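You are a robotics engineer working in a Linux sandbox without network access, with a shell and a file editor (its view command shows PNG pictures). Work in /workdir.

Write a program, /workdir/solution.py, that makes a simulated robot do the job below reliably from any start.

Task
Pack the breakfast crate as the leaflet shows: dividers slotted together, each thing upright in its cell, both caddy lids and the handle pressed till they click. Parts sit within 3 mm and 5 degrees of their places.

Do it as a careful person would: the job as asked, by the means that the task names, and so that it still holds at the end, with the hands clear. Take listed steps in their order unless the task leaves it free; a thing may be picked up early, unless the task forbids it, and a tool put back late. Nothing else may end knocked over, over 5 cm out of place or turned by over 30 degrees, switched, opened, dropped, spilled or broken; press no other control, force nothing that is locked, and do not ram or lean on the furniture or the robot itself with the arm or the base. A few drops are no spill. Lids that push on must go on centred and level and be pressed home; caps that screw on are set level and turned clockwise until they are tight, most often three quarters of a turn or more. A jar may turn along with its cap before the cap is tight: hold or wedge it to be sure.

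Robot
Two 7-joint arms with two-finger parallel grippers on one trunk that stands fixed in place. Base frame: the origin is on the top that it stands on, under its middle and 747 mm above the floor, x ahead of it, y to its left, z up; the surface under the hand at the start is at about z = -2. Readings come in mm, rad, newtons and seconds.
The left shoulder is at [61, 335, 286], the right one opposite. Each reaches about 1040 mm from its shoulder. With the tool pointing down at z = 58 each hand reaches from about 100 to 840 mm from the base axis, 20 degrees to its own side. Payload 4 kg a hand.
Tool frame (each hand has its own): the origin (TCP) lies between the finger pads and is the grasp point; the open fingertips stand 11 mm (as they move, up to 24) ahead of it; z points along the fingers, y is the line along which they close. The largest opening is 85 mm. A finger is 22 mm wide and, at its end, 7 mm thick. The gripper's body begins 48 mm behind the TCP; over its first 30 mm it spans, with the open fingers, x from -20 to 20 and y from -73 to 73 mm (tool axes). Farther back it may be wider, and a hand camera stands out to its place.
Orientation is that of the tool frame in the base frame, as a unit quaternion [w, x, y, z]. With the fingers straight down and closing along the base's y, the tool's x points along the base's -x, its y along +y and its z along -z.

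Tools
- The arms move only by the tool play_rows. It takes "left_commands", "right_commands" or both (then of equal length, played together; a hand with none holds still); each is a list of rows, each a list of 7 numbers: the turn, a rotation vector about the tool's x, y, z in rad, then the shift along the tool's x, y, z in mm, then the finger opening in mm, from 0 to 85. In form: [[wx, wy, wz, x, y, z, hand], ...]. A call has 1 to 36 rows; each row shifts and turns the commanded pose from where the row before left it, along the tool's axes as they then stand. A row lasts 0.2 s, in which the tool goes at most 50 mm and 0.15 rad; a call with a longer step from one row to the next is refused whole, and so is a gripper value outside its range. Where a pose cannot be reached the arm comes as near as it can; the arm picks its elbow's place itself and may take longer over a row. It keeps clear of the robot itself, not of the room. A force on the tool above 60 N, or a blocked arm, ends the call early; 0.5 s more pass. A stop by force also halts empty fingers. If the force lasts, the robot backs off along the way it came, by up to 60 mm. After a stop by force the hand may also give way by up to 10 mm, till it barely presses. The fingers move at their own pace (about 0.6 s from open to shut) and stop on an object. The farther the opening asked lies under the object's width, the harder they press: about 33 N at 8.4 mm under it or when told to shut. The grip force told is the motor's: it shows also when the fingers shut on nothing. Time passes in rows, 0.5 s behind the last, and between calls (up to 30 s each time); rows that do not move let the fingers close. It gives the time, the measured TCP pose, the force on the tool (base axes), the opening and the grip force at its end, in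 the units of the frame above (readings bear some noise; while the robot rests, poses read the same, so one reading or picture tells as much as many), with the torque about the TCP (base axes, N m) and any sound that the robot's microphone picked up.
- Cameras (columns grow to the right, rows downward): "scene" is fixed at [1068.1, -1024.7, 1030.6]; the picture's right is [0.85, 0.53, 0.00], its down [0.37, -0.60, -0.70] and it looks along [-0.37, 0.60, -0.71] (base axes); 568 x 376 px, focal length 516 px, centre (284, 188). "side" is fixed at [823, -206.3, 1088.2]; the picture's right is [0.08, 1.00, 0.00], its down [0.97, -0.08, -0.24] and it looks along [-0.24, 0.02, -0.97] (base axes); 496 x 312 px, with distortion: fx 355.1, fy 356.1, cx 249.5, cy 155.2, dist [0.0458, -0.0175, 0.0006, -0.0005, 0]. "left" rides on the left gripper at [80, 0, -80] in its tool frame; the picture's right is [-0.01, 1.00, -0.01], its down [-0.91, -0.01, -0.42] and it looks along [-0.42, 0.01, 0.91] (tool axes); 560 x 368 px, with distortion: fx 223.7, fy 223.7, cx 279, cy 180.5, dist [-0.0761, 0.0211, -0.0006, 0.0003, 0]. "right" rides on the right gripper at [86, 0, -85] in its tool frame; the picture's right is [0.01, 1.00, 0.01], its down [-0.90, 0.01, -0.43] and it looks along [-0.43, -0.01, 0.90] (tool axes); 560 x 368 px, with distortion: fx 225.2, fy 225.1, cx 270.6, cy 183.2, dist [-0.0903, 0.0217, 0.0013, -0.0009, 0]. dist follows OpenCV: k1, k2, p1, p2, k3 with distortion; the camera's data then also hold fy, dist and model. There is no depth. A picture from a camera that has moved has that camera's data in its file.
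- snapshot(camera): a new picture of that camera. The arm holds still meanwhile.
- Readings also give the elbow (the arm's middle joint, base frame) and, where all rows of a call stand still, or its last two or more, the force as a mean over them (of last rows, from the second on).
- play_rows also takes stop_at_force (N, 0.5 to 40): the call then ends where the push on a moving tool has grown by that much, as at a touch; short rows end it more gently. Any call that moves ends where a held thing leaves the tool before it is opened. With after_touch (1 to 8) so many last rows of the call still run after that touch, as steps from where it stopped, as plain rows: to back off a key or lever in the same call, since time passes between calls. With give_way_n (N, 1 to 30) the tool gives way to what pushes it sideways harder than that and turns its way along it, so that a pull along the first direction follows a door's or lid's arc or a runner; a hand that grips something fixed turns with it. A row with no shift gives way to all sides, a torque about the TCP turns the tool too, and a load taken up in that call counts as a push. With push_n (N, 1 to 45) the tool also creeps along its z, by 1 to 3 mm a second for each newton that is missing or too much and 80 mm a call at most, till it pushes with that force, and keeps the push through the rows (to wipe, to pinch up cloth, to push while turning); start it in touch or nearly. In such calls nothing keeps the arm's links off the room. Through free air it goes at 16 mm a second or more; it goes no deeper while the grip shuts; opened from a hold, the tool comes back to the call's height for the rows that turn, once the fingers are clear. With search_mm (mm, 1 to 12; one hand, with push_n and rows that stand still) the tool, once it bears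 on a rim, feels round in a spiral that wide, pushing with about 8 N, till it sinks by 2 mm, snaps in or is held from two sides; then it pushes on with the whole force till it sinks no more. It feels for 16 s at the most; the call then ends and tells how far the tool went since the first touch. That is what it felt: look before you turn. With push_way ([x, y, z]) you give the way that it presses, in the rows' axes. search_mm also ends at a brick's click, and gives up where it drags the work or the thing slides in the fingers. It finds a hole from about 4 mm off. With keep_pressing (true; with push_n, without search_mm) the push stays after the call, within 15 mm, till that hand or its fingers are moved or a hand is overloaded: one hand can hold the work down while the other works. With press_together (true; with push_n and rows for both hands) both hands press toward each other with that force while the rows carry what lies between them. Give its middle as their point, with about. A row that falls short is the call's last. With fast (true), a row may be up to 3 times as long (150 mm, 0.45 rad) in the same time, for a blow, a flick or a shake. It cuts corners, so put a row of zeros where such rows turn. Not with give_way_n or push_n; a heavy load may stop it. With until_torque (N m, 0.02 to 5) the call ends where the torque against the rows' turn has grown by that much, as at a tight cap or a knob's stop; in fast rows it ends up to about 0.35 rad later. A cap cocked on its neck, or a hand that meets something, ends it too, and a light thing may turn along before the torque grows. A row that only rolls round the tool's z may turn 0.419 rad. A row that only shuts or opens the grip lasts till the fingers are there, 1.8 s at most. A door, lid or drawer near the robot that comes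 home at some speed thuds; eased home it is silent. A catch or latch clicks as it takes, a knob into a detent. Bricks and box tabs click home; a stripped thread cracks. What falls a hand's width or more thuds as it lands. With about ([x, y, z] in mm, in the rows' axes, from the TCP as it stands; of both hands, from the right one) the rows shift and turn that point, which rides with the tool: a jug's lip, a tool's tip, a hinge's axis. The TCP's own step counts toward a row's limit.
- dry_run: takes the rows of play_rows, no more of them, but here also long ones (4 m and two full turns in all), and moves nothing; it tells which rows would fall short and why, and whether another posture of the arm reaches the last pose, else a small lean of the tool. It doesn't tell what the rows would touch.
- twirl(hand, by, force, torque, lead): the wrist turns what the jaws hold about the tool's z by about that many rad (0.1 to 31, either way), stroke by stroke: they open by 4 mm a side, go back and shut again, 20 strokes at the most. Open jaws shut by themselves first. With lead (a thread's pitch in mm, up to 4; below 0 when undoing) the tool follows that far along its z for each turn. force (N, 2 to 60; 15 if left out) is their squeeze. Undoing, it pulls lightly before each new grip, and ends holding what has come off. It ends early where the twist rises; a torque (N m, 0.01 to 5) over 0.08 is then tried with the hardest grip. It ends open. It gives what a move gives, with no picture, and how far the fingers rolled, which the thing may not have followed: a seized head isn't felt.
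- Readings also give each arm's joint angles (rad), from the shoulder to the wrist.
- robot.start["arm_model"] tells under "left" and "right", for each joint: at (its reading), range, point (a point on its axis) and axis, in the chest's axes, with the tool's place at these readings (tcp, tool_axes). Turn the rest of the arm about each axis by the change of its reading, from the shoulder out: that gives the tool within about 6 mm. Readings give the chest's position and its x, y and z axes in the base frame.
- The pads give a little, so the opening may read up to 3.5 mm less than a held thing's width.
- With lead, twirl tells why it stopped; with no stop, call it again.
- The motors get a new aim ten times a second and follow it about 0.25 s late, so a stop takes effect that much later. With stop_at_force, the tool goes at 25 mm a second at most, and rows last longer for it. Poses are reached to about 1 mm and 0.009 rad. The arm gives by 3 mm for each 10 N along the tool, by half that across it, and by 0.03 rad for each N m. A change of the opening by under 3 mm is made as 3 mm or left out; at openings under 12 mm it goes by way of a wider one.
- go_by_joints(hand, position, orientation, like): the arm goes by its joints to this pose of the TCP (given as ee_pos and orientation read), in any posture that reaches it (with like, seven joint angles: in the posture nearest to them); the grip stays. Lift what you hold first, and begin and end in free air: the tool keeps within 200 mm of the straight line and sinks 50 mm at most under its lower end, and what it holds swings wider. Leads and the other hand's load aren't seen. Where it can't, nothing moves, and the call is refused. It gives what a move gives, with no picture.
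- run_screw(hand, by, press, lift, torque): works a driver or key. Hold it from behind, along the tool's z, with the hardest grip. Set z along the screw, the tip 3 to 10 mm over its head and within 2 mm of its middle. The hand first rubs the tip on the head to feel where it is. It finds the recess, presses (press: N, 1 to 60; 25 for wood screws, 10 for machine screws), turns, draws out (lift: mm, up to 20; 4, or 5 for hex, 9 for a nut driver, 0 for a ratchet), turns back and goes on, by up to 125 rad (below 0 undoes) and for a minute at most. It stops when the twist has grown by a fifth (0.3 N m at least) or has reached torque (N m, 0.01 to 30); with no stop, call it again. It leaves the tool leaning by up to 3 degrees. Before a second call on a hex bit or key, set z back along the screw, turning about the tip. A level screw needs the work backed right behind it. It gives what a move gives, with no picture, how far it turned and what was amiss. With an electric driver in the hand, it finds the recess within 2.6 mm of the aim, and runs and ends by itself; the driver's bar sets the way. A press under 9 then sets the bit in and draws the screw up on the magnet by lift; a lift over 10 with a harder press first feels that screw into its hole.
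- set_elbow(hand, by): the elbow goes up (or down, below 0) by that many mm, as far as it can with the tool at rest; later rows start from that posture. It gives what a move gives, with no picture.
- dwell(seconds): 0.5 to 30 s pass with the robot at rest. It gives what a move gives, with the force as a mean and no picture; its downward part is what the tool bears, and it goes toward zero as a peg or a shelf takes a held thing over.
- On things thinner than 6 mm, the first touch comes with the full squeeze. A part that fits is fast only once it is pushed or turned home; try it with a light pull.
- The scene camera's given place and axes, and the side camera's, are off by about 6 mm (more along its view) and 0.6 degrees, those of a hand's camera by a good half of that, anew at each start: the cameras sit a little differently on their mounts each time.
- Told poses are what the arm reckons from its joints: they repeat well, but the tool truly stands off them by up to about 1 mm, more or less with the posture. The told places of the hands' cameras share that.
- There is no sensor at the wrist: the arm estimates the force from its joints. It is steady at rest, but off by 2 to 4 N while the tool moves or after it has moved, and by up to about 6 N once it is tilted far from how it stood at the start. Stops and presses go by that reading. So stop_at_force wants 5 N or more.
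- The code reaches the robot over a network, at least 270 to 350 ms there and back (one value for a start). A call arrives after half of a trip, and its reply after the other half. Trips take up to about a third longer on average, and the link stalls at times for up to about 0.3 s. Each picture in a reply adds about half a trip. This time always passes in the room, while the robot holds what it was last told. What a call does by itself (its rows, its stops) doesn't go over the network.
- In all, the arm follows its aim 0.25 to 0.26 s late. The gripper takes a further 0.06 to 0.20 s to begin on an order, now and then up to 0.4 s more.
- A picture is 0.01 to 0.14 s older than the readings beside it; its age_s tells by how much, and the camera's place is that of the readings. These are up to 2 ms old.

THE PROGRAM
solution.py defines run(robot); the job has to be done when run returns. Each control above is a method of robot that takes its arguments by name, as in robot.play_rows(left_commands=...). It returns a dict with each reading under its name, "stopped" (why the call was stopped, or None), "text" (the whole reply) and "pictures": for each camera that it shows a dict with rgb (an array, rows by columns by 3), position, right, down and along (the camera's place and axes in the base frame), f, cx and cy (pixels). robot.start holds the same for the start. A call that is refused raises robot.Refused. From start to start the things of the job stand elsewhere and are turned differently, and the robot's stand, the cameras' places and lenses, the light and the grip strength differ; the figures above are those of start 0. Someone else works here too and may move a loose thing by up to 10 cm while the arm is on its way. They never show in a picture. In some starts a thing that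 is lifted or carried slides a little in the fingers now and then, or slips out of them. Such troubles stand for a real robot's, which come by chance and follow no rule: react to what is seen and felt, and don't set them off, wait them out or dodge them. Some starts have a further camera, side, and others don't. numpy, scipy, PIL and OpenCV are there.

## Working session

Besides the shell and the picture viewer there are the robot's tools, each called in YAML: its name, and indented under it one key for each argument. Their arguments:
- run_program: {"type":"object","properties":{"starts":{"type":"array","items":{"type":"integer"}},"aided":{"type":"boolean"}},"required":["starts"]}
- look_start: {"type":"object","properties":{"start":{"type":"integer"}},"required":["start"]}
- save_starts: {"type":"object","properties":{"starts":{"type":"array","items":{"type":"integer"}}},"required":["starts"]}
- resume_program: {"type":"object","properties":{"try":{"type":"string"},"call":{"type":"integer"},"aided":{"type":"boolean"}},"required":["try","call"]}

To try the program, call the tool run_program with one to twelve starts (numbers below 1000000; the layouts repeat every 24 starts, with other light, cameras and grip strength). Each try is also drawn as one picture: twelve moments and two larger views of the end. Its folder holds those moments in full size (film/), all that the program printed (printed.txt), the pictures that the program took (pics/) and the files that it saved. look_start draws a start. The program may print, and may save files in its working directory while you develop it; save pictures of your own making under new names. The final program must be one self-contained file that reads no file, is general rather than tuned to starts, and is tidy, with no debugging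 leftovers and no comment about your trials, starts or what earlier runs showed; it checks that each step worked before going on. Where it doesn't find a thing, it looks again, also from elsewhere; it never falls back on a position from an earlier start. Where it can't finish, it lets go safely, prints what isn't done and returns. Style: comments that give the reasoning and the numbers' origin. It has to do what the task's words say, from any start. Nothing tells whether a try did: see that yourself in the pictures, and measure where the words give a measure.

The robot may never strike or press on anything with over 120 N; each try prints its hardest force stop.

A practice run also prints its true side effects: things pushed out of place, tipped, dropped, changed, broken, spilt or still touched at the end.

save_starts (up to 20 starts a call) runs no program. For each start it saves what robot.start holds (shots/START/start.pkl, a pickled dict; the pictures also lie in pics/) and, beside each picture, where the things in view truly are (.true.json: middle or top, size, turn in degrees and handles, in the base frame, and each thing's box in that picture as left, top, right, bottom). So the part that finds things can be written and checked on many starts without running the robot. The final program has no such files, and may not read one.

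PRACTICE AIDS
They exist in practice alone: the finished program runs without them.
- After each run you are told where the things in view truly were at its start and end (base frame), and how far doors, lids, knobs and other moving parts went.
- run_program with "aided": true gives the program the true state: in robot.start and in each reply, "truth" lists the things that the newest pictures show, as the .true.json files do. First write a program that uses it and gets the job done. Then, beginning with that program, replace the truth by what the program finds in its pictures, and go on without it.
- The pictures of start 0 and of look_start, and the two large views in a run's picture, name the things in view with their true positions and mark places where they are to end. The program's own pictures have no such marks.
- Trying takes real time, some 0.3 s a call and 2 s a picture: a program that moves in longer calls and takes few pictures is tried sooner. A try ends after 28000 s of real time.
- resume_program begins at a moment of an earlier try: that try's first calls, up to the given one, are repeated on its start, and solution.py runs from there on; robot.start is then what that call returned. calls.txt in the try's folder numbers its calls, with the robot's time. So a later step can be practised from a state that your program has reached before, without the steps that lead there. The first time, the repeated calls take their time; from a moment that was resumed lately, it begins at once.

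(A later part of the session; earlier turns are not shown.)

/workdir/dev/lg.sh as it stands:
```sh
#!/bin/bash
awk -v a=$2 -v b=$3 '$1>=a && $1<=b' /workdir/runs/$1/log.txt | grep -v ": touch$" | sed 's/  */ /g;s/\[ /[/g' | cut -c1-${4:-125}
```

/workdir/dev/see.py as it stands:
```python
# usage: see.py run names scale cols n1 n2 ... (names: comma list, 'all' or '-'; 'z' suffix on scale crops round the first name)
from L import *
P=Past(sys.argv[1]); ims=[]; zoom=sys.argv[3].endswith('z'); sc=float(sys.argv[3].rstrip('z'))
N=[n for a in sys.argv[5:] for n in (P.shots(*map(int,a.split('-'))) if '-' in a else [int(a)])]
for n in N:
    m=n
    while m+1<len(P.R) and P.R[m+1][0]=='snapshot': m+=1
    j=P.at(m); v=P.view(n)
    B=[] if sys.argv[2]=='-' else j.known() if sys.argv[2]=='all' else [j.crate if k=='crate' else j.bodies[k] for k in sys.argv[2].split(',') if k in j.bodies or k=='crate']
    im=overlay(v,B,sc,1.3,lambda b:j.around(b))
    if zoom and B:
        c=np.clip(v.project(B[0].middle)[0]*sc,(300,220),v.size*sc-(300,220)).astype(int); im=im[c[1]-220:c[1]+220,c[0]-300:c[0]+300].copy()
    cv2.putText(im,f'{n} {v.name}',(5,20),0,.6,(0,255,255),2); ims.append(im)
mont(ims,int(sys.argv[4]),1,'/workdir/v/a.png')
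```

```bash
cd /workdir; cat src/f_round.py
```

```text
def ground(board, points):
    """The height of the board, or beside it of the table, under the points."""
    return board.pose.p[2] - BOARD_THICKNESS * board.scale * (norm(past_board(board, points)) > 0)


def past_board(board, points):
    """The level way from the board's edge out to each point; zero over the board."""
    local = board.pose.local(points)
    low, high = board.scale * np.array([BOARD_X, BOARD_Y, (-1e4, 1e4)]).T
    return (local - np.clip(local, low, high)) @ board.pose.R.T


def stroke_votes(view, pixels, strokes):
    """How well edges run along the strokes at these pixels, 0 to 1."""
    du, dv = np.moveaxis(unit(strokes), -1, 0)
    field = view.sample(pixels, view.field)
    return np.maximum(field[..., 0] * (du * du - dv * dv) - field[..., 1] * (2 * du * dv), 0) ** 2


def mean_votes(views, centres, votes_in):
    """The mean of votes_in(view, which centres) over those views that show each centre."""
    total, count = np.zeros(len(centres)), np.zeros(len(centres))
    for view in views:
        pixels, seen = view.project(centres)
        seen[seen] = view.open[pixels[seen, 1].astype(int), pixels[seen, 0].astype(int)]
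        if seen.any():
            weight = np.minimum(1, (350 / norm(centres[seen] - view.pose.p)) ** 2)      # far views tell less
            total[seen] += weight * votes_in(view, seen)
            count[seen] += weight
    return total / (count + 0.5)


def rim_votes(views, centres, axes, radius):
    """How well each circle shows."""
    turns = np.array([level(a)[:2] for a in np.arange(16) * np.pi / 8], np.float32)
    first = unit(cross(axes, EX))
    spokes = radius * np.stack([first, cross(axes, first)], 1)

    def votes_in(view, seen):
        ends = [view.project(centres[seen, None] + k * spokes[seen])[0].astype(np.float32) for k in (-1, 1)]
        middle, halves = (ends[1] + ends[0]).mean(1, keepdims=True) / 2, (ends[1] - ends[0]) / 2
        return stroke_votes(view, middle + turns @ halves, np.roll(turns, 4, 0) @ halves).mean(1)
    return mean_votes(views, centres, votes_in)


def flank_votes(views, centres, axes, radius):
    """How well both flanks of each 40 mm length of cylinder show."""
    shares = np.linspace(0, 1, 5, dtype=np.float32)[:, None]

    def votes_in(view, seen):
        aside = radius * unit(cross(axes[seen], centres[seen] - view.pose.p))
        flanks = []
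        for flank in (centres[seen] - aside, centres[seen] + aside):
            a, b = (view.project(flank + k * axes[seen])[0][:, None].astype(np.float32) for k in (-20, 20))
            flanks.append(stroke_votes(view, a + shares * (b - a), b - a).mean(1))
        return np.sqrt(flanks[0] * flanks[1])
    return mean_votes(views, centres, votes_in)


def disc(middle, reach, pitches, angle=0.0):
    xs, ys = (np.arange(-reach, reach + 1, pitch) for pitch in pitches)
    points = grid_points(Pose(rot(angle * UP), middle), xs, ys).reshape(-1, 3)
    return points[norm(points - middle) < reach]


def on_table(board, points):
    """Those of the points that lie over the table, put down onto it or the board."""
    x = board.pose.local(points)[:, 0]
    points = points[(x < 250) & (points[:, 0] > -30)]
    points[:, 2] = ground(board, points)
    return points


def standing_guesses(shape, board, views, middle, reach, most):
    feet = on_table(board, disc(middle, reach, (2.5, 2.5)))
    axes = np.tile(UP, (len(feet), 1))
    if shape is LID:        # a lid that is partly on the board slopes from its edge down to the table
        out = past_board(board, feet)
        slope = np.where(norm(out) < LID.radius, BOARD_THICKNESS / (LID.radius + norm(out)), 0) * (norm(out) > 0)
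        axes = unit(axes + slope[:, None] * unit(out))
        feet[:, 2] += LID.radius * slope
    radius, height = board.scale * shape.profile[-2 if shape is SHAKER else -1]
    scores = rim_votes(views, feet + height * axes, axes, radius)
    return [(scores[k], Pose(turn_onto(UP, axes[k]), feet[k])) for k in best_apart(feet, scores, 15, most, 0.25)]


def fallen_guesses(board, leaflet, views, middle, reach, most):
    """Poses somewhere along the axes of things that lie, or lean on the leaflet."""
    radius = 21 * board.scale
    centres, axes = [], []
    for angle in np.arange(0, 360, 7.5) * DEG:
        spots = on_table(board, disc(middle, reach, (14, 2.5), angle))
        x, y, _ = leaflet.pose.local(spots).T
        for rise in np.arange(0, 45, 13) * DEG:
            if rise and level(angle) @ leaflet.pose.x < -0.3:
                centres.append(spots[(abs(x - 20) < 45) & (abs(y) < 240)] + (radius + 35 * np.sin(rise)) * UP)
            elif not rise and angle < np.pi:
                centres.append(spots + radius * UP)
            else:
                continue
            axes.append(np.tile(np.cos(rise) * level(angle) + np.sin(rise) * UP, (len(centres[-1]), 1)))
    scores = np.concatenate([flank_votes(views, *pair, radius) for pair in zip(centres, axes)])
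    centres, axes = np.concatenate(centres), np.concatenate(axes)
    return [(scores[k], Pose(turn_onto(UP, axes[k]), centres[k])) for k in best_apart(centres, scores, 30, most, 0.25)]


def find_leaflet(board, views):
    """The leaflet stands on the table behind the board; it is looked for at all turns up to 24 degrees."""
    tries = []
    for angle in np.arange(-24, 25, 4) * DEG:
        guess = Body("leaflet", LEAFLET, Pose(board.pose.R @ rot(angle * UP), board.point(-230, -20, -6)), 1.0)
        tries.append(fit(shift_search(guess, views, (70, 120, 0), 5), views, reaches=(10, 6, 3), free="xyY"))
    best = max(tries, key=lambda body: support(body, views, within=3)[0])
    return fit(best, views, reaches=(6, 3, 2), free="xyzYs")


def skin(body, eye, heights, angles):
    """Points on the side of a round thing that faces the eye: heights by angles."""
    facing = heading(body.pose.local(eye))
    heights, out = np.array(heights, float), np.array([level(facing + a) for a in angles])
    return body.pose(body.scale * (body.shape.radius_at(heights)[:, None, None] * out + heights[:, None, None] * UP))


def plain_spots(body, eye):
    """Points at which a part shows its own colour to the eye."""
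    if not isinstance(body.shape, Lathe):
        side = np.sign(body.pose.local(eye)[1])
        return np.array([body.point(x, 2 * side, body.shape.height - 8) for x in (-75, -45, -15, 15, 45, 75)])
    steep = unit(eye - body.middle) @ body.pose.z
    flank = skin(body, eye, body.shape.plain, (-0.7, 0, 0.7)).reshape(-1, 3)
    top = np.array([body.point(*13 * level(a)[:2], body.shape.height) for a in range(6)])
    return np.vstack([flank[:9 * (abs(steep) < 0.93)], top[:6 * (steep > 0.5 and body.shape is not CADDY)]])


def colour_of(body, views, others=None):
    """A part's tones against the leaflet's white; None if none of its plain parts is in sight."""
    tones = []
    for view in views:
        points = plain_spots(body, view.pose.p)
        rgb = view.sample(view.project(points)[0][None])[0, view.sees(points, others)]
        tones += list(tones_of(rgb / view.mount.white))
    return np.median(tones, 0) if tones else None


def set_white(leaflet, views):
    """Takes a camera's colour cast and brightness from the leaflet's paper."""
    card = leaflet.pose * Pose(rot(60 * DEG * EY))
    points = grid_points(card, np.arange(-270, 0, 15), np.arange(-180, 181, 15)).reshape(-1, 3)
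    rgb = np.concatenate([view.sample(view.project(points)[0][None])[0, view.sees(points)] for view in views])
    views[0].mount.white = np.percentile(rgb, 70, axis=0) / 200


# The round things: shape, and tones in white light (brightness, red against green, yellow against blue).
ROUND = {
    "milk": (BOTTLE, (5.4, 0, 0)), "orange juice": (BOTTLE, (4.8, 0.54, 0.82)),
    "berry juice": (BOTTLE, (4.6, 0.39, -0.21)), "water": (BOTTLE, (4.9, -0.28, -0.35)),
    "tea": (CADDY, (4.35, -0.39, 0.16)), "muesli": (TUBE, (4.7, -0.68, -0.28)),
    "biscuits": (TUBE, (5.1, 0.43, 0.04)), "coffee": (CADDY, (4.25, 0.28, 0.3)),
    "tea lid": (LID, (4.8, -0.43, 0.15)), "coffee lid": (LID, (4.7, 0.31, 0.28)),
    "jam": (JAR, (4.5, 0.93, 0.37)), "salt": (SHAKER, (5.35, 0, 0)),
    "pepper": (SHAKER, (4.2, 0, 0)), "honey": (JAR, (4.9, 0.19, 0.86))}
WOODS = {"divider": (4.2, 0.35, 0.48), "handle": (4.75, 0.37, 0.42)}


def colour_gap(tones, name):
    """How far tones lie from a thing's own, in units of their usual spread.

    Sheen halves or doubles a colour's strength but leaves its hue, so strong colours count by hue alone.
    """
    def scaled(t):
        return np.r_[t[0] / 0.25, t[1:] / np.hypot(0.5, norm(t[1:])) / 0.15]

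    own = vec(*ROUND[name][1] if name in ROUND else WOODS["handle" if name == "handle" else "divider"])
    return 1.5 if tones is None else norm(scaled(tones) - scaled(own))


def rating(body, views, others, name=None):
    """How surely the pictures show this part here: 0.6 to 0.9 where it is, mostly below 0.4 elsewhere."""
    share, count = support(body, views, others, 1.3)
    return share * count / (count + 5) - 0.02 * colour_gap(colour_of(body, views, others), name or body.name) ** 2


def ink(body, views, height):
    """How much print there is at a height of a round thing: brightness that changes along its axis."""
    amounts = [0.0]
    for view in views:
        points = skin(body, view.pose.p, height + np.arange(-9, 10), np.linspace(-1, 1, 21))
        if abs(unit(view.pose.p - body.middle) @ body.pose.z) < 0.8 and view.sees(points[::9, 10]).all():
            light = tones_of(view.sample(view.project(points)[0]))[..., 0]
            amounts.append(np.abs(light[3:] - light[:-3]).mean())
    return sum(amounts)


def upended(body):
    return body.at(body.pose.turned(rot(np.pi * body.pose.x), body.middle))


def best_views(views, point, most):
    """The nearest of the views that show a point."""
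    return sorted((v for v in views if v.sees(point[None])[0]), key=lambda v: norm(v.pose.p - point))[:most]


def settle_fallen(shape, guess, scale, views, others):
    """A shape laid along the guessed axis, at the place and with the end up that suit the pictures best."""
    body = Body("", shape, guess.shifted(-guess.z * shape.height / 2), scale)
    tries = [body] if guess.z[2] > 0.1 else [body, upended(body)]
    for body in tries:
        fit(shift_search(body, views, (0, 0, 50), 2, others, body.pose.R), views, others, (5, 3, 2))
    body = max(tries, key=lambda b: support(b, views, others, 1.3)[0])
    if shape in (TUBE, CADDY, SHAKER) and abs(body.pose.z[2]) < 0.15:      # their ends look alike
        body = max(body, upended(body), key=lambda b: ink(b, views, shape.lettering))
    return body


def overlap(a, b):
    axis = np.linspace(a.point(0, 0, 6), a.point(0, 0, a.shape.height - 6), 8)
    return b.solids.distance(axis).min() < 10


def find_round(names, board, leaflet, views, middle, reach, known):
    """The named round things within reach of a point, each with a rating; `known` bodies are in the way."""
    found = {}

    def in_the_way():
        return Solids.join(b.solids for b in [*known, *(body for _, body in found.values())])

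    def choose(bodies, least):
        rated, others = [], in_the_way()
        for body in bodies:
            near = best_views(views, body.middle, 7)
            rated += [(rating(body, near, others, name), name, body) for name in names if ROUND[name][0] is body.shape]
        for value, name, body in sorted(rated, key=lambda entry: -entry[0]):
            taken = [*known, *(b for _, b in found.values())]
            if DEBUG and value > .3 and not any(overlap(body, other) for other in taken): DEBUG.append((name, round(value, 2), name in found, round(body.tilt / DEG)))  #DBG
            if value > least and name not in found and not any(overlap(body, other) for other in taken):
                found[name] = value, Body(name, body.shape, body.pose, body.scale)

    def missing_shapes():
        return list(dict.fromkeys(ROUND[name][0] for name in names if name not in found))

    standing = []
    for shape in missing_shapes():
        for _, pose in standing_guesses(shape, board, views, middle, reach, 8):
            around = ground(board, pose.p + 15 * np.array([level(a) for a in range(6)]))
            for z in {pose.p[2]} if shape is LID else set(around):      # at the board's edge: on it or beside it
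                body = Body("", shape, Pose(pose.R, (*pose.p[:2], z)), board.scale)
                standing.append(fit(body, best_views(views, body.top, 7), in_the_way(), (5, 3, 2),
                                    "xyzRP" if shape is LID else "xy"))
    choose(standing, 0.55)
    fallen, others = [], in_the_way()
    if set(missing_shapes()) - {LID}:
        guesses = [pose for _, pose in fallen_guesses(board, leaflet, views, middle, reach, 30)]
        for pose in [pose for pose in guesses if others.distance(pose.p) > 10][:14]:
            fallen += [settle_fallen(shape, pose, board.scale, best_views(views, pose.p, 4), others)
                       for shape in missing_shapes() if shape is not LID]
    choose(standing + fallen, 0.42)
    return found


def bar_guesses(views, middle, reach, half_width, halves):
    """Level bars in the plane through `middle`, by the edges on both sides: (score, half length, pose)."""
    pitch = 1.5
    cells = pitch * np.arange(-int(reach / pitch), int(reach / pitch) + 1)
    field = edge_field(views, grid_points(Pose(p=middle), cells, cells))
    aside = round(half_width / pitch)
    for angle in np.arange(-90, 90, 1.25) * DEG:
        edges = cv2.blur(-turned_field(field, angle), (1 + aside // 3 * 2, 1))
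        both = np.minimum(np.roll(edges, aside, 1), np.roll(edges, -aside, 1))
        for half in halves:     # where the edges are missing a longer bar loses, where they go on it gains
            score = half * (cv2.blur(both, (1, round(2 * half / pitch))) - 0.22)
            for i, j in peaks(score, (41, 5), 8) if score.max() > 0 else ():
                yield score[i, j], half, Pose(rot(angle * UP), middle) * Pose(p=(cells[i], cells[j], 0))


def find_bars(shapes, board, views, middle, reach, known):
    """Dividers on edge, or the handle on its legs, near a point: one for each of `shapes` at the most."""
    scale, kinds = board.scale, list(dict.fromkeys(shapes))
    height, half_width = (HANDLE_BAR, 9) if HANDLE in shapes else (DIVIDER_HEIGHT, 2)
    by_half = {shape.half * scale: shape for shape in kinds}
    guesses = [guess for z in board.pose.p[2] + height * scale - vec(0, BOARD_THICKNESS)
               for guess in bar_guesses(views, vec(*middle[:2], z), reach, half_width, by_half)]
    bars = []
    for _, half, pose in sorted(guesses, key=lambda guess: -guess[0]):
        spine = pose(np.linspace((-0.7 * half, 0, -9), (0.7 * half, 0, -9), 9))
        if len(bars) < len(shapes) + 3 and Solids.join(b.solids for b in known + bars).distance(spine).min() > 9:
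            bars.append(Body("handle" if HANDLE in shapes else "", by_half[half], backed(pose, height * scale), scale))
    for k, bar in enumerate(bars):
        others = Solids.join(b.solids for b in known + bars[:len(shapes)] if b is not bar)
        # Glare may hide part of a long bar, so each length is tried from either end of what was seen.
        tries = [Body(bar.name, shape, bar.pose * Pose(p=(x * scale, 0, 0)), scale) for shape in kinds
                 for x in {bar.shape.half - shape.half, 0, shape.half - bar.shape.half}]
        for body in tries:
            fit(shift_search(body, views, (16, 2, 0), 1, others, body.pose.R), views, others, (5, 3), "xyzY")
            fit(body, views, others, (4, 2, 1.5), "xyzPY", Pose(body.pose.R, body.middle))
        bars[k] = max(tries, key=lambda b: np.prod(vec(*support(b, views, others, 1.3)) - (0.4, 0)))
        bars[k].rating = rating(bars[k], views, others)
        if DEBUG: DEBUG.append((bars[k].shape.half, round(bars[k].rating, 2)))  #DBG
    bars = sorted((bar for bar in bars if bar.rating > 0.45), key=lambda bar: -bar.rating)
    return [bar for shape in kinds for bar in [b for b in bars if b.shape is shape][:shapes.count(shape)]]
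DEBUG = []  #DBG
```

```bash
cd /workdir; cat src/c_view.py; cat mk.sh; cat dev/run1.py dev/restore.py dev/rec.py
```

```text
# ----------------------------------------------------------------------------------------------
# Pictures, and the fitting of a known shape to the edges in them
# ----------------------------------------------------------------------------------------------

CLEAR_EDGE = 0.05       # a slope of the tones (per pixel) that is surely an edge: five times the grain


def tones_of(rgb):
    """Brightness and two colour differences, on a log scale so that shade changes them little."""
    # The offset of 25 grey levels keeps the grain of dark parts small. Colour counts about twice as
    # much as brightness, since shadows and wood grain have next to none.
    mix = np.array([[1 / 3, 1 / 3, 1 / 3], [1.2, -1.2, 0], [0.5, 0.5, -1.0]], np.float32)
    return np.log(np.asarray(rgb, np.float32) + 25) @ mix.T


def orientations(tones):
    """Edges as strength (0 to 1) times cosine and sine of twice their normal's angle from the first axis."""
    gx, gy = np.gradient(tones, axis=(0, 1))
    field = np.stack([(gx * gx - gy * gy).sum(-1), 2 * (gx * gy).sum(-1)], -1)
    return field / (norm(field)[..., None] + CLEAR_EDGE ** 2)


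class Mount:
    """How a camera truly sits against its told place: a small pose in the camera's own axes."""

    def __init__(self):
        self.error, self.white = Pose(), np.ones(3)


class View:
    """One picture with its camera. `cover` holds those parts of the robot that may be in the way."""

    def __init__(self, picture, mount, cover):
        self.mount = mount
        self.told = Pose(np.array([picture["right"], picture["down"], picture["along"]], float).T,
                         picture["position"])
        self.cover = cover.only(cover.distances(self.told.p[None])[:, 0] > 25)      # but for its own housing
        self.focal = vec(picture["f"], picture.get("fy", picture["f"]))
        self.centre = vec(picture["cx"], picture["cy"]) - 0.5
        self.lens = np.array(picture.get("dist", np.zeros(5)), float)
        self.rgb = np.asarray(picture["rgb"], np.uint8)
        self.size = vec(*self.rgb.shape[1::-1])

    @property
    def pose(self):
        return self.told * self.mount.error

    def smooth(self):
        return cv2.GaussianBlur(self.rgb.astype(np.float32), (0, 0), 0.6)

    def field(self):
        return orientations(tones_of(self.smooth))

    def open(self):
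        """1 where a pixel shows the room, 0 where it shows the robot."""
        width, height = self.size.astype(int)
        pixels = np.stack(np.meshgrid(np.arange(3.5, width, 8), np.arange(3.5, height, 8)), -1)
        far = self.pose.p + 2500 * self.rays(pixels.reshape(-1, 2))
        free = ~self.cover.hides(far, self.pose.p, 3).reshape(pixels.shape[:2])
        return cv2.resize(free.astype(np.uint8), (width, height), interpolation=cv2.INTER_NEAREST)

    def rays(self, pixels):
        matrix = np.array([[self.focal[0], 0, self.centre[0]], [0, self.focal[1], self.centre[1]], [0, 0, 1]])
        flat = cv2.undistortPoints(np.array(pixels, float)[:, None], matrix, self.lens)[:, 0]
        return unit(np.column_stack([flat, np.ones(len(flat))])) @ self.pose.R.T

    def project(self, points):
        """Pixels of the points, and whether they lie in the picture."""
        q = self.pose.local(points)
        depth = np.maximum(q[..., 2], 1)
        x, y = q[..., 0] / depth, q[..., 1] / depth
        k1, k2, p1, p2, k3 = self.lens
        r = np.minimum(x * x + y * y, 4)
        radial = 1 + r * (k1 + r * (k2 + r * k3)) + 2 * (p1 * y + p2 * x)
        u = (x * radial + p2 * r) * self.focal[0] + self.centre[0]
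        v = (y * radial + p1 * r) * self.focal[1] + self.centre[1]
        inside = (depth > 15) & (r < 4) & (u > 3) & (u < self.size[0] - 4) & (v > 3) & (v < self.size[1] - 4)
        return np.stack([u, v], -1), inside

    def sees(self, points, others=None):
        seen = self.project(points)[1]
        seen[seen] = ~self.cover.hides(points[seen], self.pose.p, 2.5)
        if others is not None:
            seen[seen] = ~others.hides(points[seen], self.pose.p, -0.5)
        return seen

    def sample(self, pixels, image=None):
        """The picture at a table of pixels. OpenCV takes tables of 1 to 32767 rows."""
        if not pixels.size:
            return np.zeros(pixels.shape[:2] + (3,))
        return np.concatenate([cv2.remap(self.smooth if image is None else image, np.float32(pixels[k:k + 30000]), None,
                                         cv2.INTER_LINEAR, borderMode=cv2.BORDER_REPLICATE)
                               for k in range(0, len(pixels), 30000)])


class Edges:
    """The edges that one view shows within `reach` mm of the outline of a body."""

    def __init__(self, body, view, others, reach):
        points, tangents, lighter = body.outline(view.pose.p)
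        seen = view.sees(points, others)
        self.view, self.points, self.count = view, points[seen], int(seen.sum())
        if not self.count:
            return
        nearby = view.project(self.points[:, None] + 0.1 * np.eye(4, 3))[0]
        self.pixels, flow = nearby[:, 3], (nearby[:, :3] - nearby[:, 3:]) / 0.1
        along = unit((flow * tangents[seen, :, None]).sum(1))
        across = along[:, ::-1] * (1, -1)
        self.gain = (flow * across[:, None]).sum(-1)       # pixels across the edge for each mm moved
        limit = np.clip(reach * norm(self.gain), 2, 24)[:, None]
        steps = np.arange(-np.ceil(limit.max()) - 1.5, np.ceil(limit.max()) + 1.6, 0.5)
        line = self.pixels[:, None] + steps[:, None] * across[:, None]
        before, on, after = (view.sample(line + k * along[:, None]) for k in (-1.2, 0, 1.2))
        profile = (before + on + after) / 3
        # An edge lies where the plain grey levels are steepest; the log scale would pull it to the dark side.
        slope = norm(profile[:, 2:] - profile[:, :-2])
        left, mid, right = slope[:, :-2], slope[:, 1:-1], slope[:, 2:]
        offset = steps[2:-2] + 0.25 * (right - left) / np.maximum(2 * mid - left - right, 1e-6)
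        peak = (mid >= left) & (mid > right) & (np.abs(offset) <= limit)
        # What changes along the outline as well is texture or another thing's edge, not this one's.
        tones = tones_of(profile)
        rise = tones[:, 3:-1] - tones[:, 1:-3]
        drift = norm(tones_of(after) - tones_of(before))[:, 2:-2] / 2.4
        contrast = np.where(peak, np.maximum(norm(rise) - 1.5 * drift, 0), 0)
        strength = contrast ** 2 / (contrast ** 2 + (CLEAR_EDGE / 2) ** 2)
        strength[rise[..., 0] * (self.gain * lighter[seen]).sum(1)[:, None] < 0] *= 0.2
        best = (strength * contrast ** 0.3 * (1 - 0.6 * np.minimum((offset / limit) ** 2, 1))).argmax(1)
        rows = np.arange(self.count)
        self.strength = strength[rows, best]
        self.offset = np.where(self.strength > 0, offset[rows, best], 0)


def robust_step(design, offsets, strength, prior_design, prior_offsets, width):
    """Least squares in which offsets far beyond `width` pixels lose their say."""
    step = np.zeros(design.shape[1])
    for spread in (3 * width, 2 * width, width, width, width):
        weight = strength / (1 + ((offsets - design @ step) / spread) ** 2) ** 2
        step = np.linalg.solve((design.T * weight) @ design + prior_design.T @ prior_design,
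                               (design.T * weight) @ offsets + prior_design.T @ prior_offsets)
    return step


def fit(body, views, others=None, reaches=(6, 3, 1.5), free="xyzRPY", frame=None):
    """Moves a body onto its edges. `free`: shifts x y z, turns R P Y about these axes, s for size.

    The axes are those of `frame`, or the base's at the body's middle.
    """
    columns = ["xyzRPYs".index(letter) for letter in free]
    damping = np.diag(vec(0.3, 0.3, 0.3, 12, 12, 12, 60)[columns])
    for reach in reaches:
        found = [e for e in (Edges(body, view, others, reach) for view in views) if e.count]
        if not found:
            break
        views = [e.view for e in found]
        points, gain, offset, strength = (np.concatenate([getattr(e, key) for e in found])
                                          for key in ("points", "gain", "offset", "strength"))
        axes = frame or Pose(p=body.middle)
        design = np.column_stack([gain @ axes.R, cross(points - axes.p, gain) @ axes.R,
                                  (gain * (points - body.pose.p)).sum(1)])
        step = np.zeros(7)
        step[columns] = robust_step(design[:, columns], offset, strength, damping, np.zeros(len(columns)),
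                                    np.maximum(0.4 * reach * norm(gain), 0.9))
        body.pose = body.pose.turned(rot(axes.R @ step[3:6]), axes.p).shifted(axes.R @ step[:3])
        body.scale *= 1 + step[6]
    return body


def support(body, views, others=None, within=1.0):
    """The share of a body's visible outline that lies on an edge, and how many points were visible."""
    hits = count = 0
    for view in views:
        edges = Edges(body, view, others, 1.5 * within)
        if edges.count:
            width = np.maximum(within * norm(edges.gain), 1.0)
            hits += (edges.strength * np.exp(-0.5 * (edges.offset / width) ** 4)).sum()
            count += edges.count
    return hits / max(count, 1), count


def edge_votes(view, points, tangents):
    """For points (tries by outline points): how well an edge runs along the tangents there, -1 to 1."""
    pixels, inside = view.project(points)
    middle = points[len(points) // 2]
    du, dv = unit(view.project(middle + 0.1 * tangents)[0] - view.project(middle)[0]).T
    field = view.sample(pixels, view.field)
    return (field[..., 0] * (du * du - dv * dv) - field[..., 1] * (2 * du * dv)) * inside


def shift_search(body, views, reach, pitch, others=None, axes=np.eye(3)):
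    """Tries a body at all shifts within `reach` along the three axes and leaves it at the best."""
    counts = itertools.product(*(range(-int(r / pitch), int(r / pitch) + 1) for r in reach))
    shifts = pitch * np.array(list(counts)) @ axes.T
    score = -1e-6 * norm(shifts)
    for view in views:
        points, tangents, _ = body.outline(view.pose.p)
        seen = np.flatnonzero(view.sees(points, others))[::1 + len(points) // 80]
        if len(seen):
            score += np.maximum(edge_votes(view, points[seen] + shifts[:, None], tangents[seen]), 0).sum(1)
    body.pose = body.pose.shifted(shifts[score.argmax()])
    return body


def finger_view(views, camera):
    """The mean of one hand's pictures, in its tool frame: the open fingers stay sharp, the room blurs.

    The camera's mount is shifted so that the pads lie where they are known to be.
    """
    last = views[-1]
    picture = dict(rgb=np.mean([view.rgb for view in views], 0), position=camera.p, right=camera.x, down=camera.y,
                   along=camera.z, f=last.focal[0], fy=last.focal[1], cx=last.centre[0] + 0.5,
                   cy=last.centre[1] + 0.5, dist=last.lens)
    view = View(picture, last.mount, Solids.join([]))
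    pads = shift_search(Body("pads", PADS, Pose(), 1.0), [view], (13, 13, 13), 1.3)
    fit(pads, [view], reaches=(1.5, 1), free="xyz")
    view.mount.error = view.mount.error * Pose(p=-pads.pose.p @ camera.R)
    return view


def calibrate(crate, views, finger_views, reaches=(3, 2, 1.5, 1.5)):
    """Fits the crate and the cameras' mounts together.

    The fingers tell where a camera sits. An error in its aim turns with the wrist while the crate
    stays, so pictures from several turns of the wrist tell that. The priors are the told 3.5 mm and
    0.35 degrees, taken three times as firmly because neighbouring edge points err together.
    """
    mounts = [view.mount for view in finger_views]
    pads = Body("pads", PADS, Pose(), 1.0)
    firmness = 3 / vec(3.5, 3.5, 3.5, *[0.35 * DEG] * 3)
    prior = np.diag(np.concatenate([vec(0.1, 0.1, 0.1, 5, 30)] + [firmness] * len(mounts)))
    for reach in reaches:
        found = [Edges(crate, view, None, reach) for view in views] + [Edges(pads, v, None, 1) for v in finger_views]
        found = [e for e in found if e.count]
        blocks = []
        for e in found:
            camera, arm = e.view.pose, e.points - crate.pose.p
            block = np.zeros((e.count, len(prior)))
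            if e.view not in finger_views:
                block[:, :5] = np.column_stack([e.gain, cross(arm, e.gain)[:, 2], (e.gain * arm).sum(1)])
            first = 5 + 6 * mounts.index(e.view.mount)
            block[:, first:first + 3] = -e.gain @ camera.R
            block[:, first + 3:first + 6] = -cross(e.points - camera.p, e.gain) @ camera.R
            blocks.append(block)
        now = np.concatenate([np.zeros(5)] + [np.r_[m.error.p, rotvec(m.error.R)] for m in mounts])
        step = robust_step(np.concatenate(blocks), np.concatenate([e.offset for e in found]),
                           np.concatenate([e.strength for e in found]), prior, -prior @ now, max(0.4 * reach, 0.9))
        crate.pose = crate.pose.turned(rot(step[3] * UP), crate.pose.p).shifted(step[:3])
        crate.scale *= 1 + step[4]
        for mount, change in zip(mounts, step[5:].reshape(-1, 6)):
            mount.error = mount.error * Pose(rot(change[3:]), change[:3])


#!/bin/bash
# mk.sh runner [run call mode]
cd /workdir
{ cat src/*.py; if [ -n "$2" ]; then echo "RESUME=('$2',$3,'${4:-state}')"; else echo "RESUME=None"; fi; cat dev/restore.py dev/rec.py dev/$1.py; } > solution.py
cd /tmp && python -c "import sys; sys.path.insert(0,'/workdir'); sys.dont_write_bytecode=True; import solution"
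def run(robot):
    robot=Rec(robot)
    try:
        job=_begin(robot)
        print({n:(job.crate.pose.local(b.pose.p)[:2].round().tolist(),round(b.tilt/DEG)) for n,b in job.bodies.items() if b.tilt>.2})
        job.pack()
        job.clear_hands()
        _print('undone',[n for n in PLACES if n not in job.done][:4])
        print('CRATE',job.crate.pose.p,heading(job.crate.pose.x)/DEG,job.crate.scale)
    except Exception: print(_tb.format_exc()); _print('error')
    print('real',_tm.time()-robot.t0,robot.inside)
def states(run):
    import pickle,glob
    f=open(glob.glob(f'/workdir/runs/{run}/state.pkl')[-1],'rb'); out={}
    while True:
        try: n,s=pickle.load(f); out[n]=s
        except Exception: return out
def restore(job,s):
    B=lambda t: t and Body(t[0],globals()[t[1]],Pose(t[2],t[3]),t[4])
    job.crate,job.leaflet=B(s['crate']),B(s['leaflet']); job.bodies={n:B(t) for n,t in s['bodies'].items()}; job.done=set(s['done'])
    job.board=B(s.get('board') or s['crate']); job.lost={n:B(t) for n,t in s.get('lost',{}).items()}; job.tours=1
    for k,v in s.get('sets',{}).items(): setattr(job,k,set(v))
    for h,(R,p,w) in s['mounts'].items():
        if h in job.mounts: job.mounts[h].error=Pose(R,p); job.mounts[h].white=w
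    for h,(o,l) in s['arms'].items():
        job.arms[h].opening=o; job.arms[h].load=None
        if l: job.arms[h].take_up(job.bodies[l])


import pickle as _pk, time as _tm, traceback as _tb, re as _re
np.set_printoptions(suppress=True, linewidth=170, legacy='1.25')
class Rec:
    """dev wrapper: records every call"""
    def __init__(s,r):
        s.old=[]
        if RESUME:
            f=open(f'/workdir/runs/{RESUME[0]}/rec.pkl','rb'); s.old=[_pk.load(f) for _ in range(RESUME[1]+1)]
        s._r=r; s.start=s.old[0][2] if RESUME else r.start; s.Refused=r.Refused; s._f=open('rec.pkl','wb'); s.n=0; s.t0=_tm.time(); s.inside=0
        _pk.dump(('start',{},s.start),s._f); Rec.last=s
    def __getattr__(s,name):
        def f(**kw):
            t=_tm.time()
            try:
                if s.n+1<len(s.old): assert s.old[s.n+1][0]==name; out=s.old[s.n+1][2]
                else: out=getattr(s._r,name)(**kw)
            except s.Refused as e:
                s.n+=1; _pk.dump((name,kw,{'text':str(e)}),s._f); print('      # REFUSED',name,str(e)[:200]); raise
            finally: s.inside+=_tm.time()-t
            s.n+=1
            _pk.dump((name,kw,out),s._f); s._f.flush()
            if name not in ('snapshot','dry_run'):
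                odd=[l for l in out['text'].split('\n') if l.strip() and not _re.match(r'(clock|left_|right_|chest|left joints|right joints)',l)]
                t=' / '.join(odd).replace('the force on the tool changed by as much as was asked','touch').replace("; the commanded pose now lies on the row's line, as far along as the tool got",'')
                if t: print('      #',t[:300])
            return out
        return f
_log=open('log.txt','w'); _print=print
def print(*a,**k): _print(getattr(getattr(Rec,'last',None),'n',''),*a,**k,file=_log,flush=True)
def _state(job):
    SHN={id(globals()[k]):k for k in 'BOTTLE TUBE CADDY JAR SHAKER LID CRATE HANDLE LEAFLET LONG SHORT'.split()}
    B=lambda b: b and (b.name,SHN[id(b.shape)],b.pose.R,b.pose.p,b.scale)
    return dict(board=B(job.board),lost={n:B(b) for n,b in job.lost.items()},sets={k:set(getattr(job,k,())) for k in ('packed','clicked','vouched')},crate=B(job.crate),leaflet=B(job.leaflet),bodies={n:B(b) for n,b in job.bodies.items()},done=set(getattr(job,'done',())),
        mounts={h:(m.error.R,m.error.p,m.white) for h,m in job.mounts.items()},arms={h:(a.opening,a.load and a.load.name) for h,a in job.arms.items()})
_sf=open('state.pkl','wb')
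def _wrap(name):
    old=getattr(Cell,name)
    def new(self,*a,**k):
        _pk.dump((Rec.last.n,_state(self)),_sf); _sf.flush()
        return old(self,*a,**k)
    setattr(Cell,name,new)
_wrap('call'); _wrap('snapshot')

def _begin(robot):
    job=Job(robot)
    if RESUME and RESUME[2]=='state':
        for r in robot.old[1:]:
            _pk.dump(r,robot._f); robot.n+=1
            if 'left_ee_pos' in r[2]: job.readings=r[2]
        S=states(RESUME[0]); restore(job,S[min([k for k in S if k>=RESUME[1]] or [max(S)])])
    else: job.survey()
    return job
```

```bash
cd /workdir/dev; ./lg.sh 014_start104 90 125 | cut -c1-200; ./lg.sh 014_start104 670 740 | cut -c1-200; ls ../runs/014_start104
```

```text
90 set down handle [30. 418. 116.]
93 down [-0.7 -0.6 3.9] [1.1 -1.4 1.3]
95 pick long divider 2 left -0.4 room 16.0 16 [0. 0. 43.] [544. 353. 40.] [0. 0. -1.]
99 look [-0.2 0.8 -0. ] [0.94 86. ] 0.76
99 weak handle 0.26 [0.3 80. ]
99 long divider 2: the handle isn't where it was
99 long divider 2 174.5
113 searched handle [533. 459. -5.] -> False
113 pick long divider 2 left -0.4 room 16.0 16 [0. 0. 43.] [544. 353. 40.] [0. 0. -1.]
116 look [0. 0.4 -0. ] [0.96 86. ] 0.6
120 grip 3.6 3.9 [-0.5 -0. -1.3] [0.1 -0.1 1.4]
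716 merit -99 {}
716 handle: no hand gets at it
716 handle 1156.1
716 merit -99 {}
716 handle: no hand gets at it
716 handle 1156.1
716 merit -99 {}
716 handle: no hand gets at it
716 handle 1156.1
716 merit -99 {}
716 handle: no hand gets at it
716 handle 1156.1
716 merit -99 {}
716 handle: no hand gets at it
716 handle 1156.1
716 merit -99 {}
716 handle: no hand gets at it
732 packed milk [-0.7 0.8 0. ] 0.0 [[0.9, 44.0], [0.79, 33.0], [0.94, 64.0], [0.97, 56.0]] 0.87
732 packed orange juice [1.1 0.2 0. ] 0.0 [[0.76, 45.0], [0.79, 58.0], [0.96, 62.0], [0.97, 62.0]] 0.82
732 packed berry juice [0.2 -0.6 0. ] 0.0 [[0.76, 51.0], [0.8, 58.0], [0.97, 62.0], [0.86, 57.0]] 0.79
732 packed water [-0.5 -0.3 0. ] 0.0 [[0.81, 56.0], [0.87, 45.0], [0.9, 62.0], [0.85, 54.0]] 0.82
732 packed muesli [0.3 0.9 0. ] 0.0 [[0.92, 67.0], [0.9, 53.0], [0.92, 61.0], [0.9, 68.0]] 0.89
732 packed biscuits [-0.9 -1.2 0. ] 0.0 [[0.87, 57.0], [0.94, 72.0], [0.83, 61.0], [0.85, 51.0]] 0.83
732 packed tea lid [1. 0.4 0. ] 0.0 [[0.81, 42.0], [0.66, 33.0], [0.77, 43.0], [0.83, 42.0]] 0.72
732 packed coffee lid [0.2 -0.6 0. ] 0.0 [[0.69, 43.0], [0.81, 42.0], [0.75, 41.0], [0.64, 43.0]] 0.68
732 packed jam [0.8 -0.8 0. ] 0.0 [[0.93, 76.0], [0.8, 65.0], [0.75, 54.0], [0.87, 65.0]] 0.79
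732 packed salt [0.1 0.8 0. ] 0.0 [[0.87, 87.0], [0.88, 81.0], [0.87, 71.0], [0.85, 73.0]] 0.77
732 packed pepper [-0.3 1.1 0. ] 0.0 [[0.81, 84.0], [0.83, 86.0], [0.74, 71.0], [0.84, 73.0]] 0.75
732 packed honey [0.3 -0.5 0. ] 0.0 [[0.82, 67.0], [0.98, 65.0], [0.78, 52.0], [0.74, 53.0]] 0.78
734 CRATE [534.10871814 39.39567602 -0.58596882] 3.4890225662033907 0.9659086410566419
734 real 1637.1836004257202 1556.1429889202118
calls.txt
film
film.png
log.txt
pics
printed.txt
rec.pkl
solution.py
state.pkl
```

```bash
cd /workdir/dev; ./lg.sh 014_start104 55 95 | cut -c1-200; grep -n "handle" ../runs/014_start104/log.txt | head -20 | cut -c1-160; python see.py 014_start104 "handle" 1 2 99 104 107 110 113
```

```text
58 {'berry juice': ([-114.0, -179.0], 88)}
58 long divider 1 81.0
58 pick long divider 1 left -0.9 room 6.7 16 [0. 0. 43.] [546. 320. 42.] [0. 0. -1.]
61 look [-0.7 0.1 -0. ] [0.92 86. ] 0.64
65 grip 3.6 3.9 [0.4 -0.2 -0.2] [0.8 -1.2 0.1]
72 anchor left [0. -0. -0.] [0.1 -0.2 -0. ] [0.98 0.91]
72 load [0.7 -0. -0.2] -0.0 [[0.97, 30.0], [0.81, 92.0]] 0.83
74 threaded [1.6 0.3 26.1] [0. -0.1 0.7]
75 down [2.5 0.2 -0.1] [-0.7 0.5 7. ]
82 anchor left [0.1 -1.6 0. ] [0.3 -1.7 0. ] [0.96 0.9 ]
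82 packed long divider 1 [-0.1 -0.7 -1.5] 0.3 [[0.9, 86.0], [0.76, 54.0]] 0.72
82 long divider 2 143.4
82 merit -99 {'handle': 98.6, 'short divider 1': 0, 'short divider 2': 0, 'short divider 3': 0}
82 pick handle left -0.4 room 40.0 45 [0. 0. 125.] [526. 402. 126.] [0. 0. -1.]
85 look [-0.6 -0. 0. ] [0.83 107. ] 0.81
89 grip 16.3 15.5 [0.6 -0.4 0.5] [1.2 -0.8 1. ]
90 set down handle [30. 418. 116.]
93 down [-0.7 -0.6 3.9] [1.1 -1.4 1.3]
95 pick long divider 2 left -0.4 room 16.0 16 [0. 0. 43.] [544. 353. 40.] [0. 0. -1.]
13:82   merit -99 {'handle': 98.6, 'short divider 1': 0, 'short divider 2': 0, 'short divider 3': 0}
14:82   pick handle left -0.4 room 40.0 45 [  0.   0. 125.] [526. 402. 126.] [ 0.  0. -1.]
17:90   set down handle [ 30. 418. 116.]
22:99    weak handle 0.26 [ 0.3 80. ]
23:99 long divider 2: the handle isn't where it was
25:113    searched handle [533. 459.  -5.] -> False
238:660 handle 1084.9
240:716 handle: no hand gets at it
241:716 handle 1156.1
243:716 handle: no hand gets at it
244:716 handle 1156.1
246:716 handle: no hand gets at it
247:716 handle 1156.1
249:716 handle: no hand gets at it
250:716 handle 1156.1
252:716 handle: no hand gets at it
253:716 handle 1156.1
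255:716 handle: no hand gets at it
```

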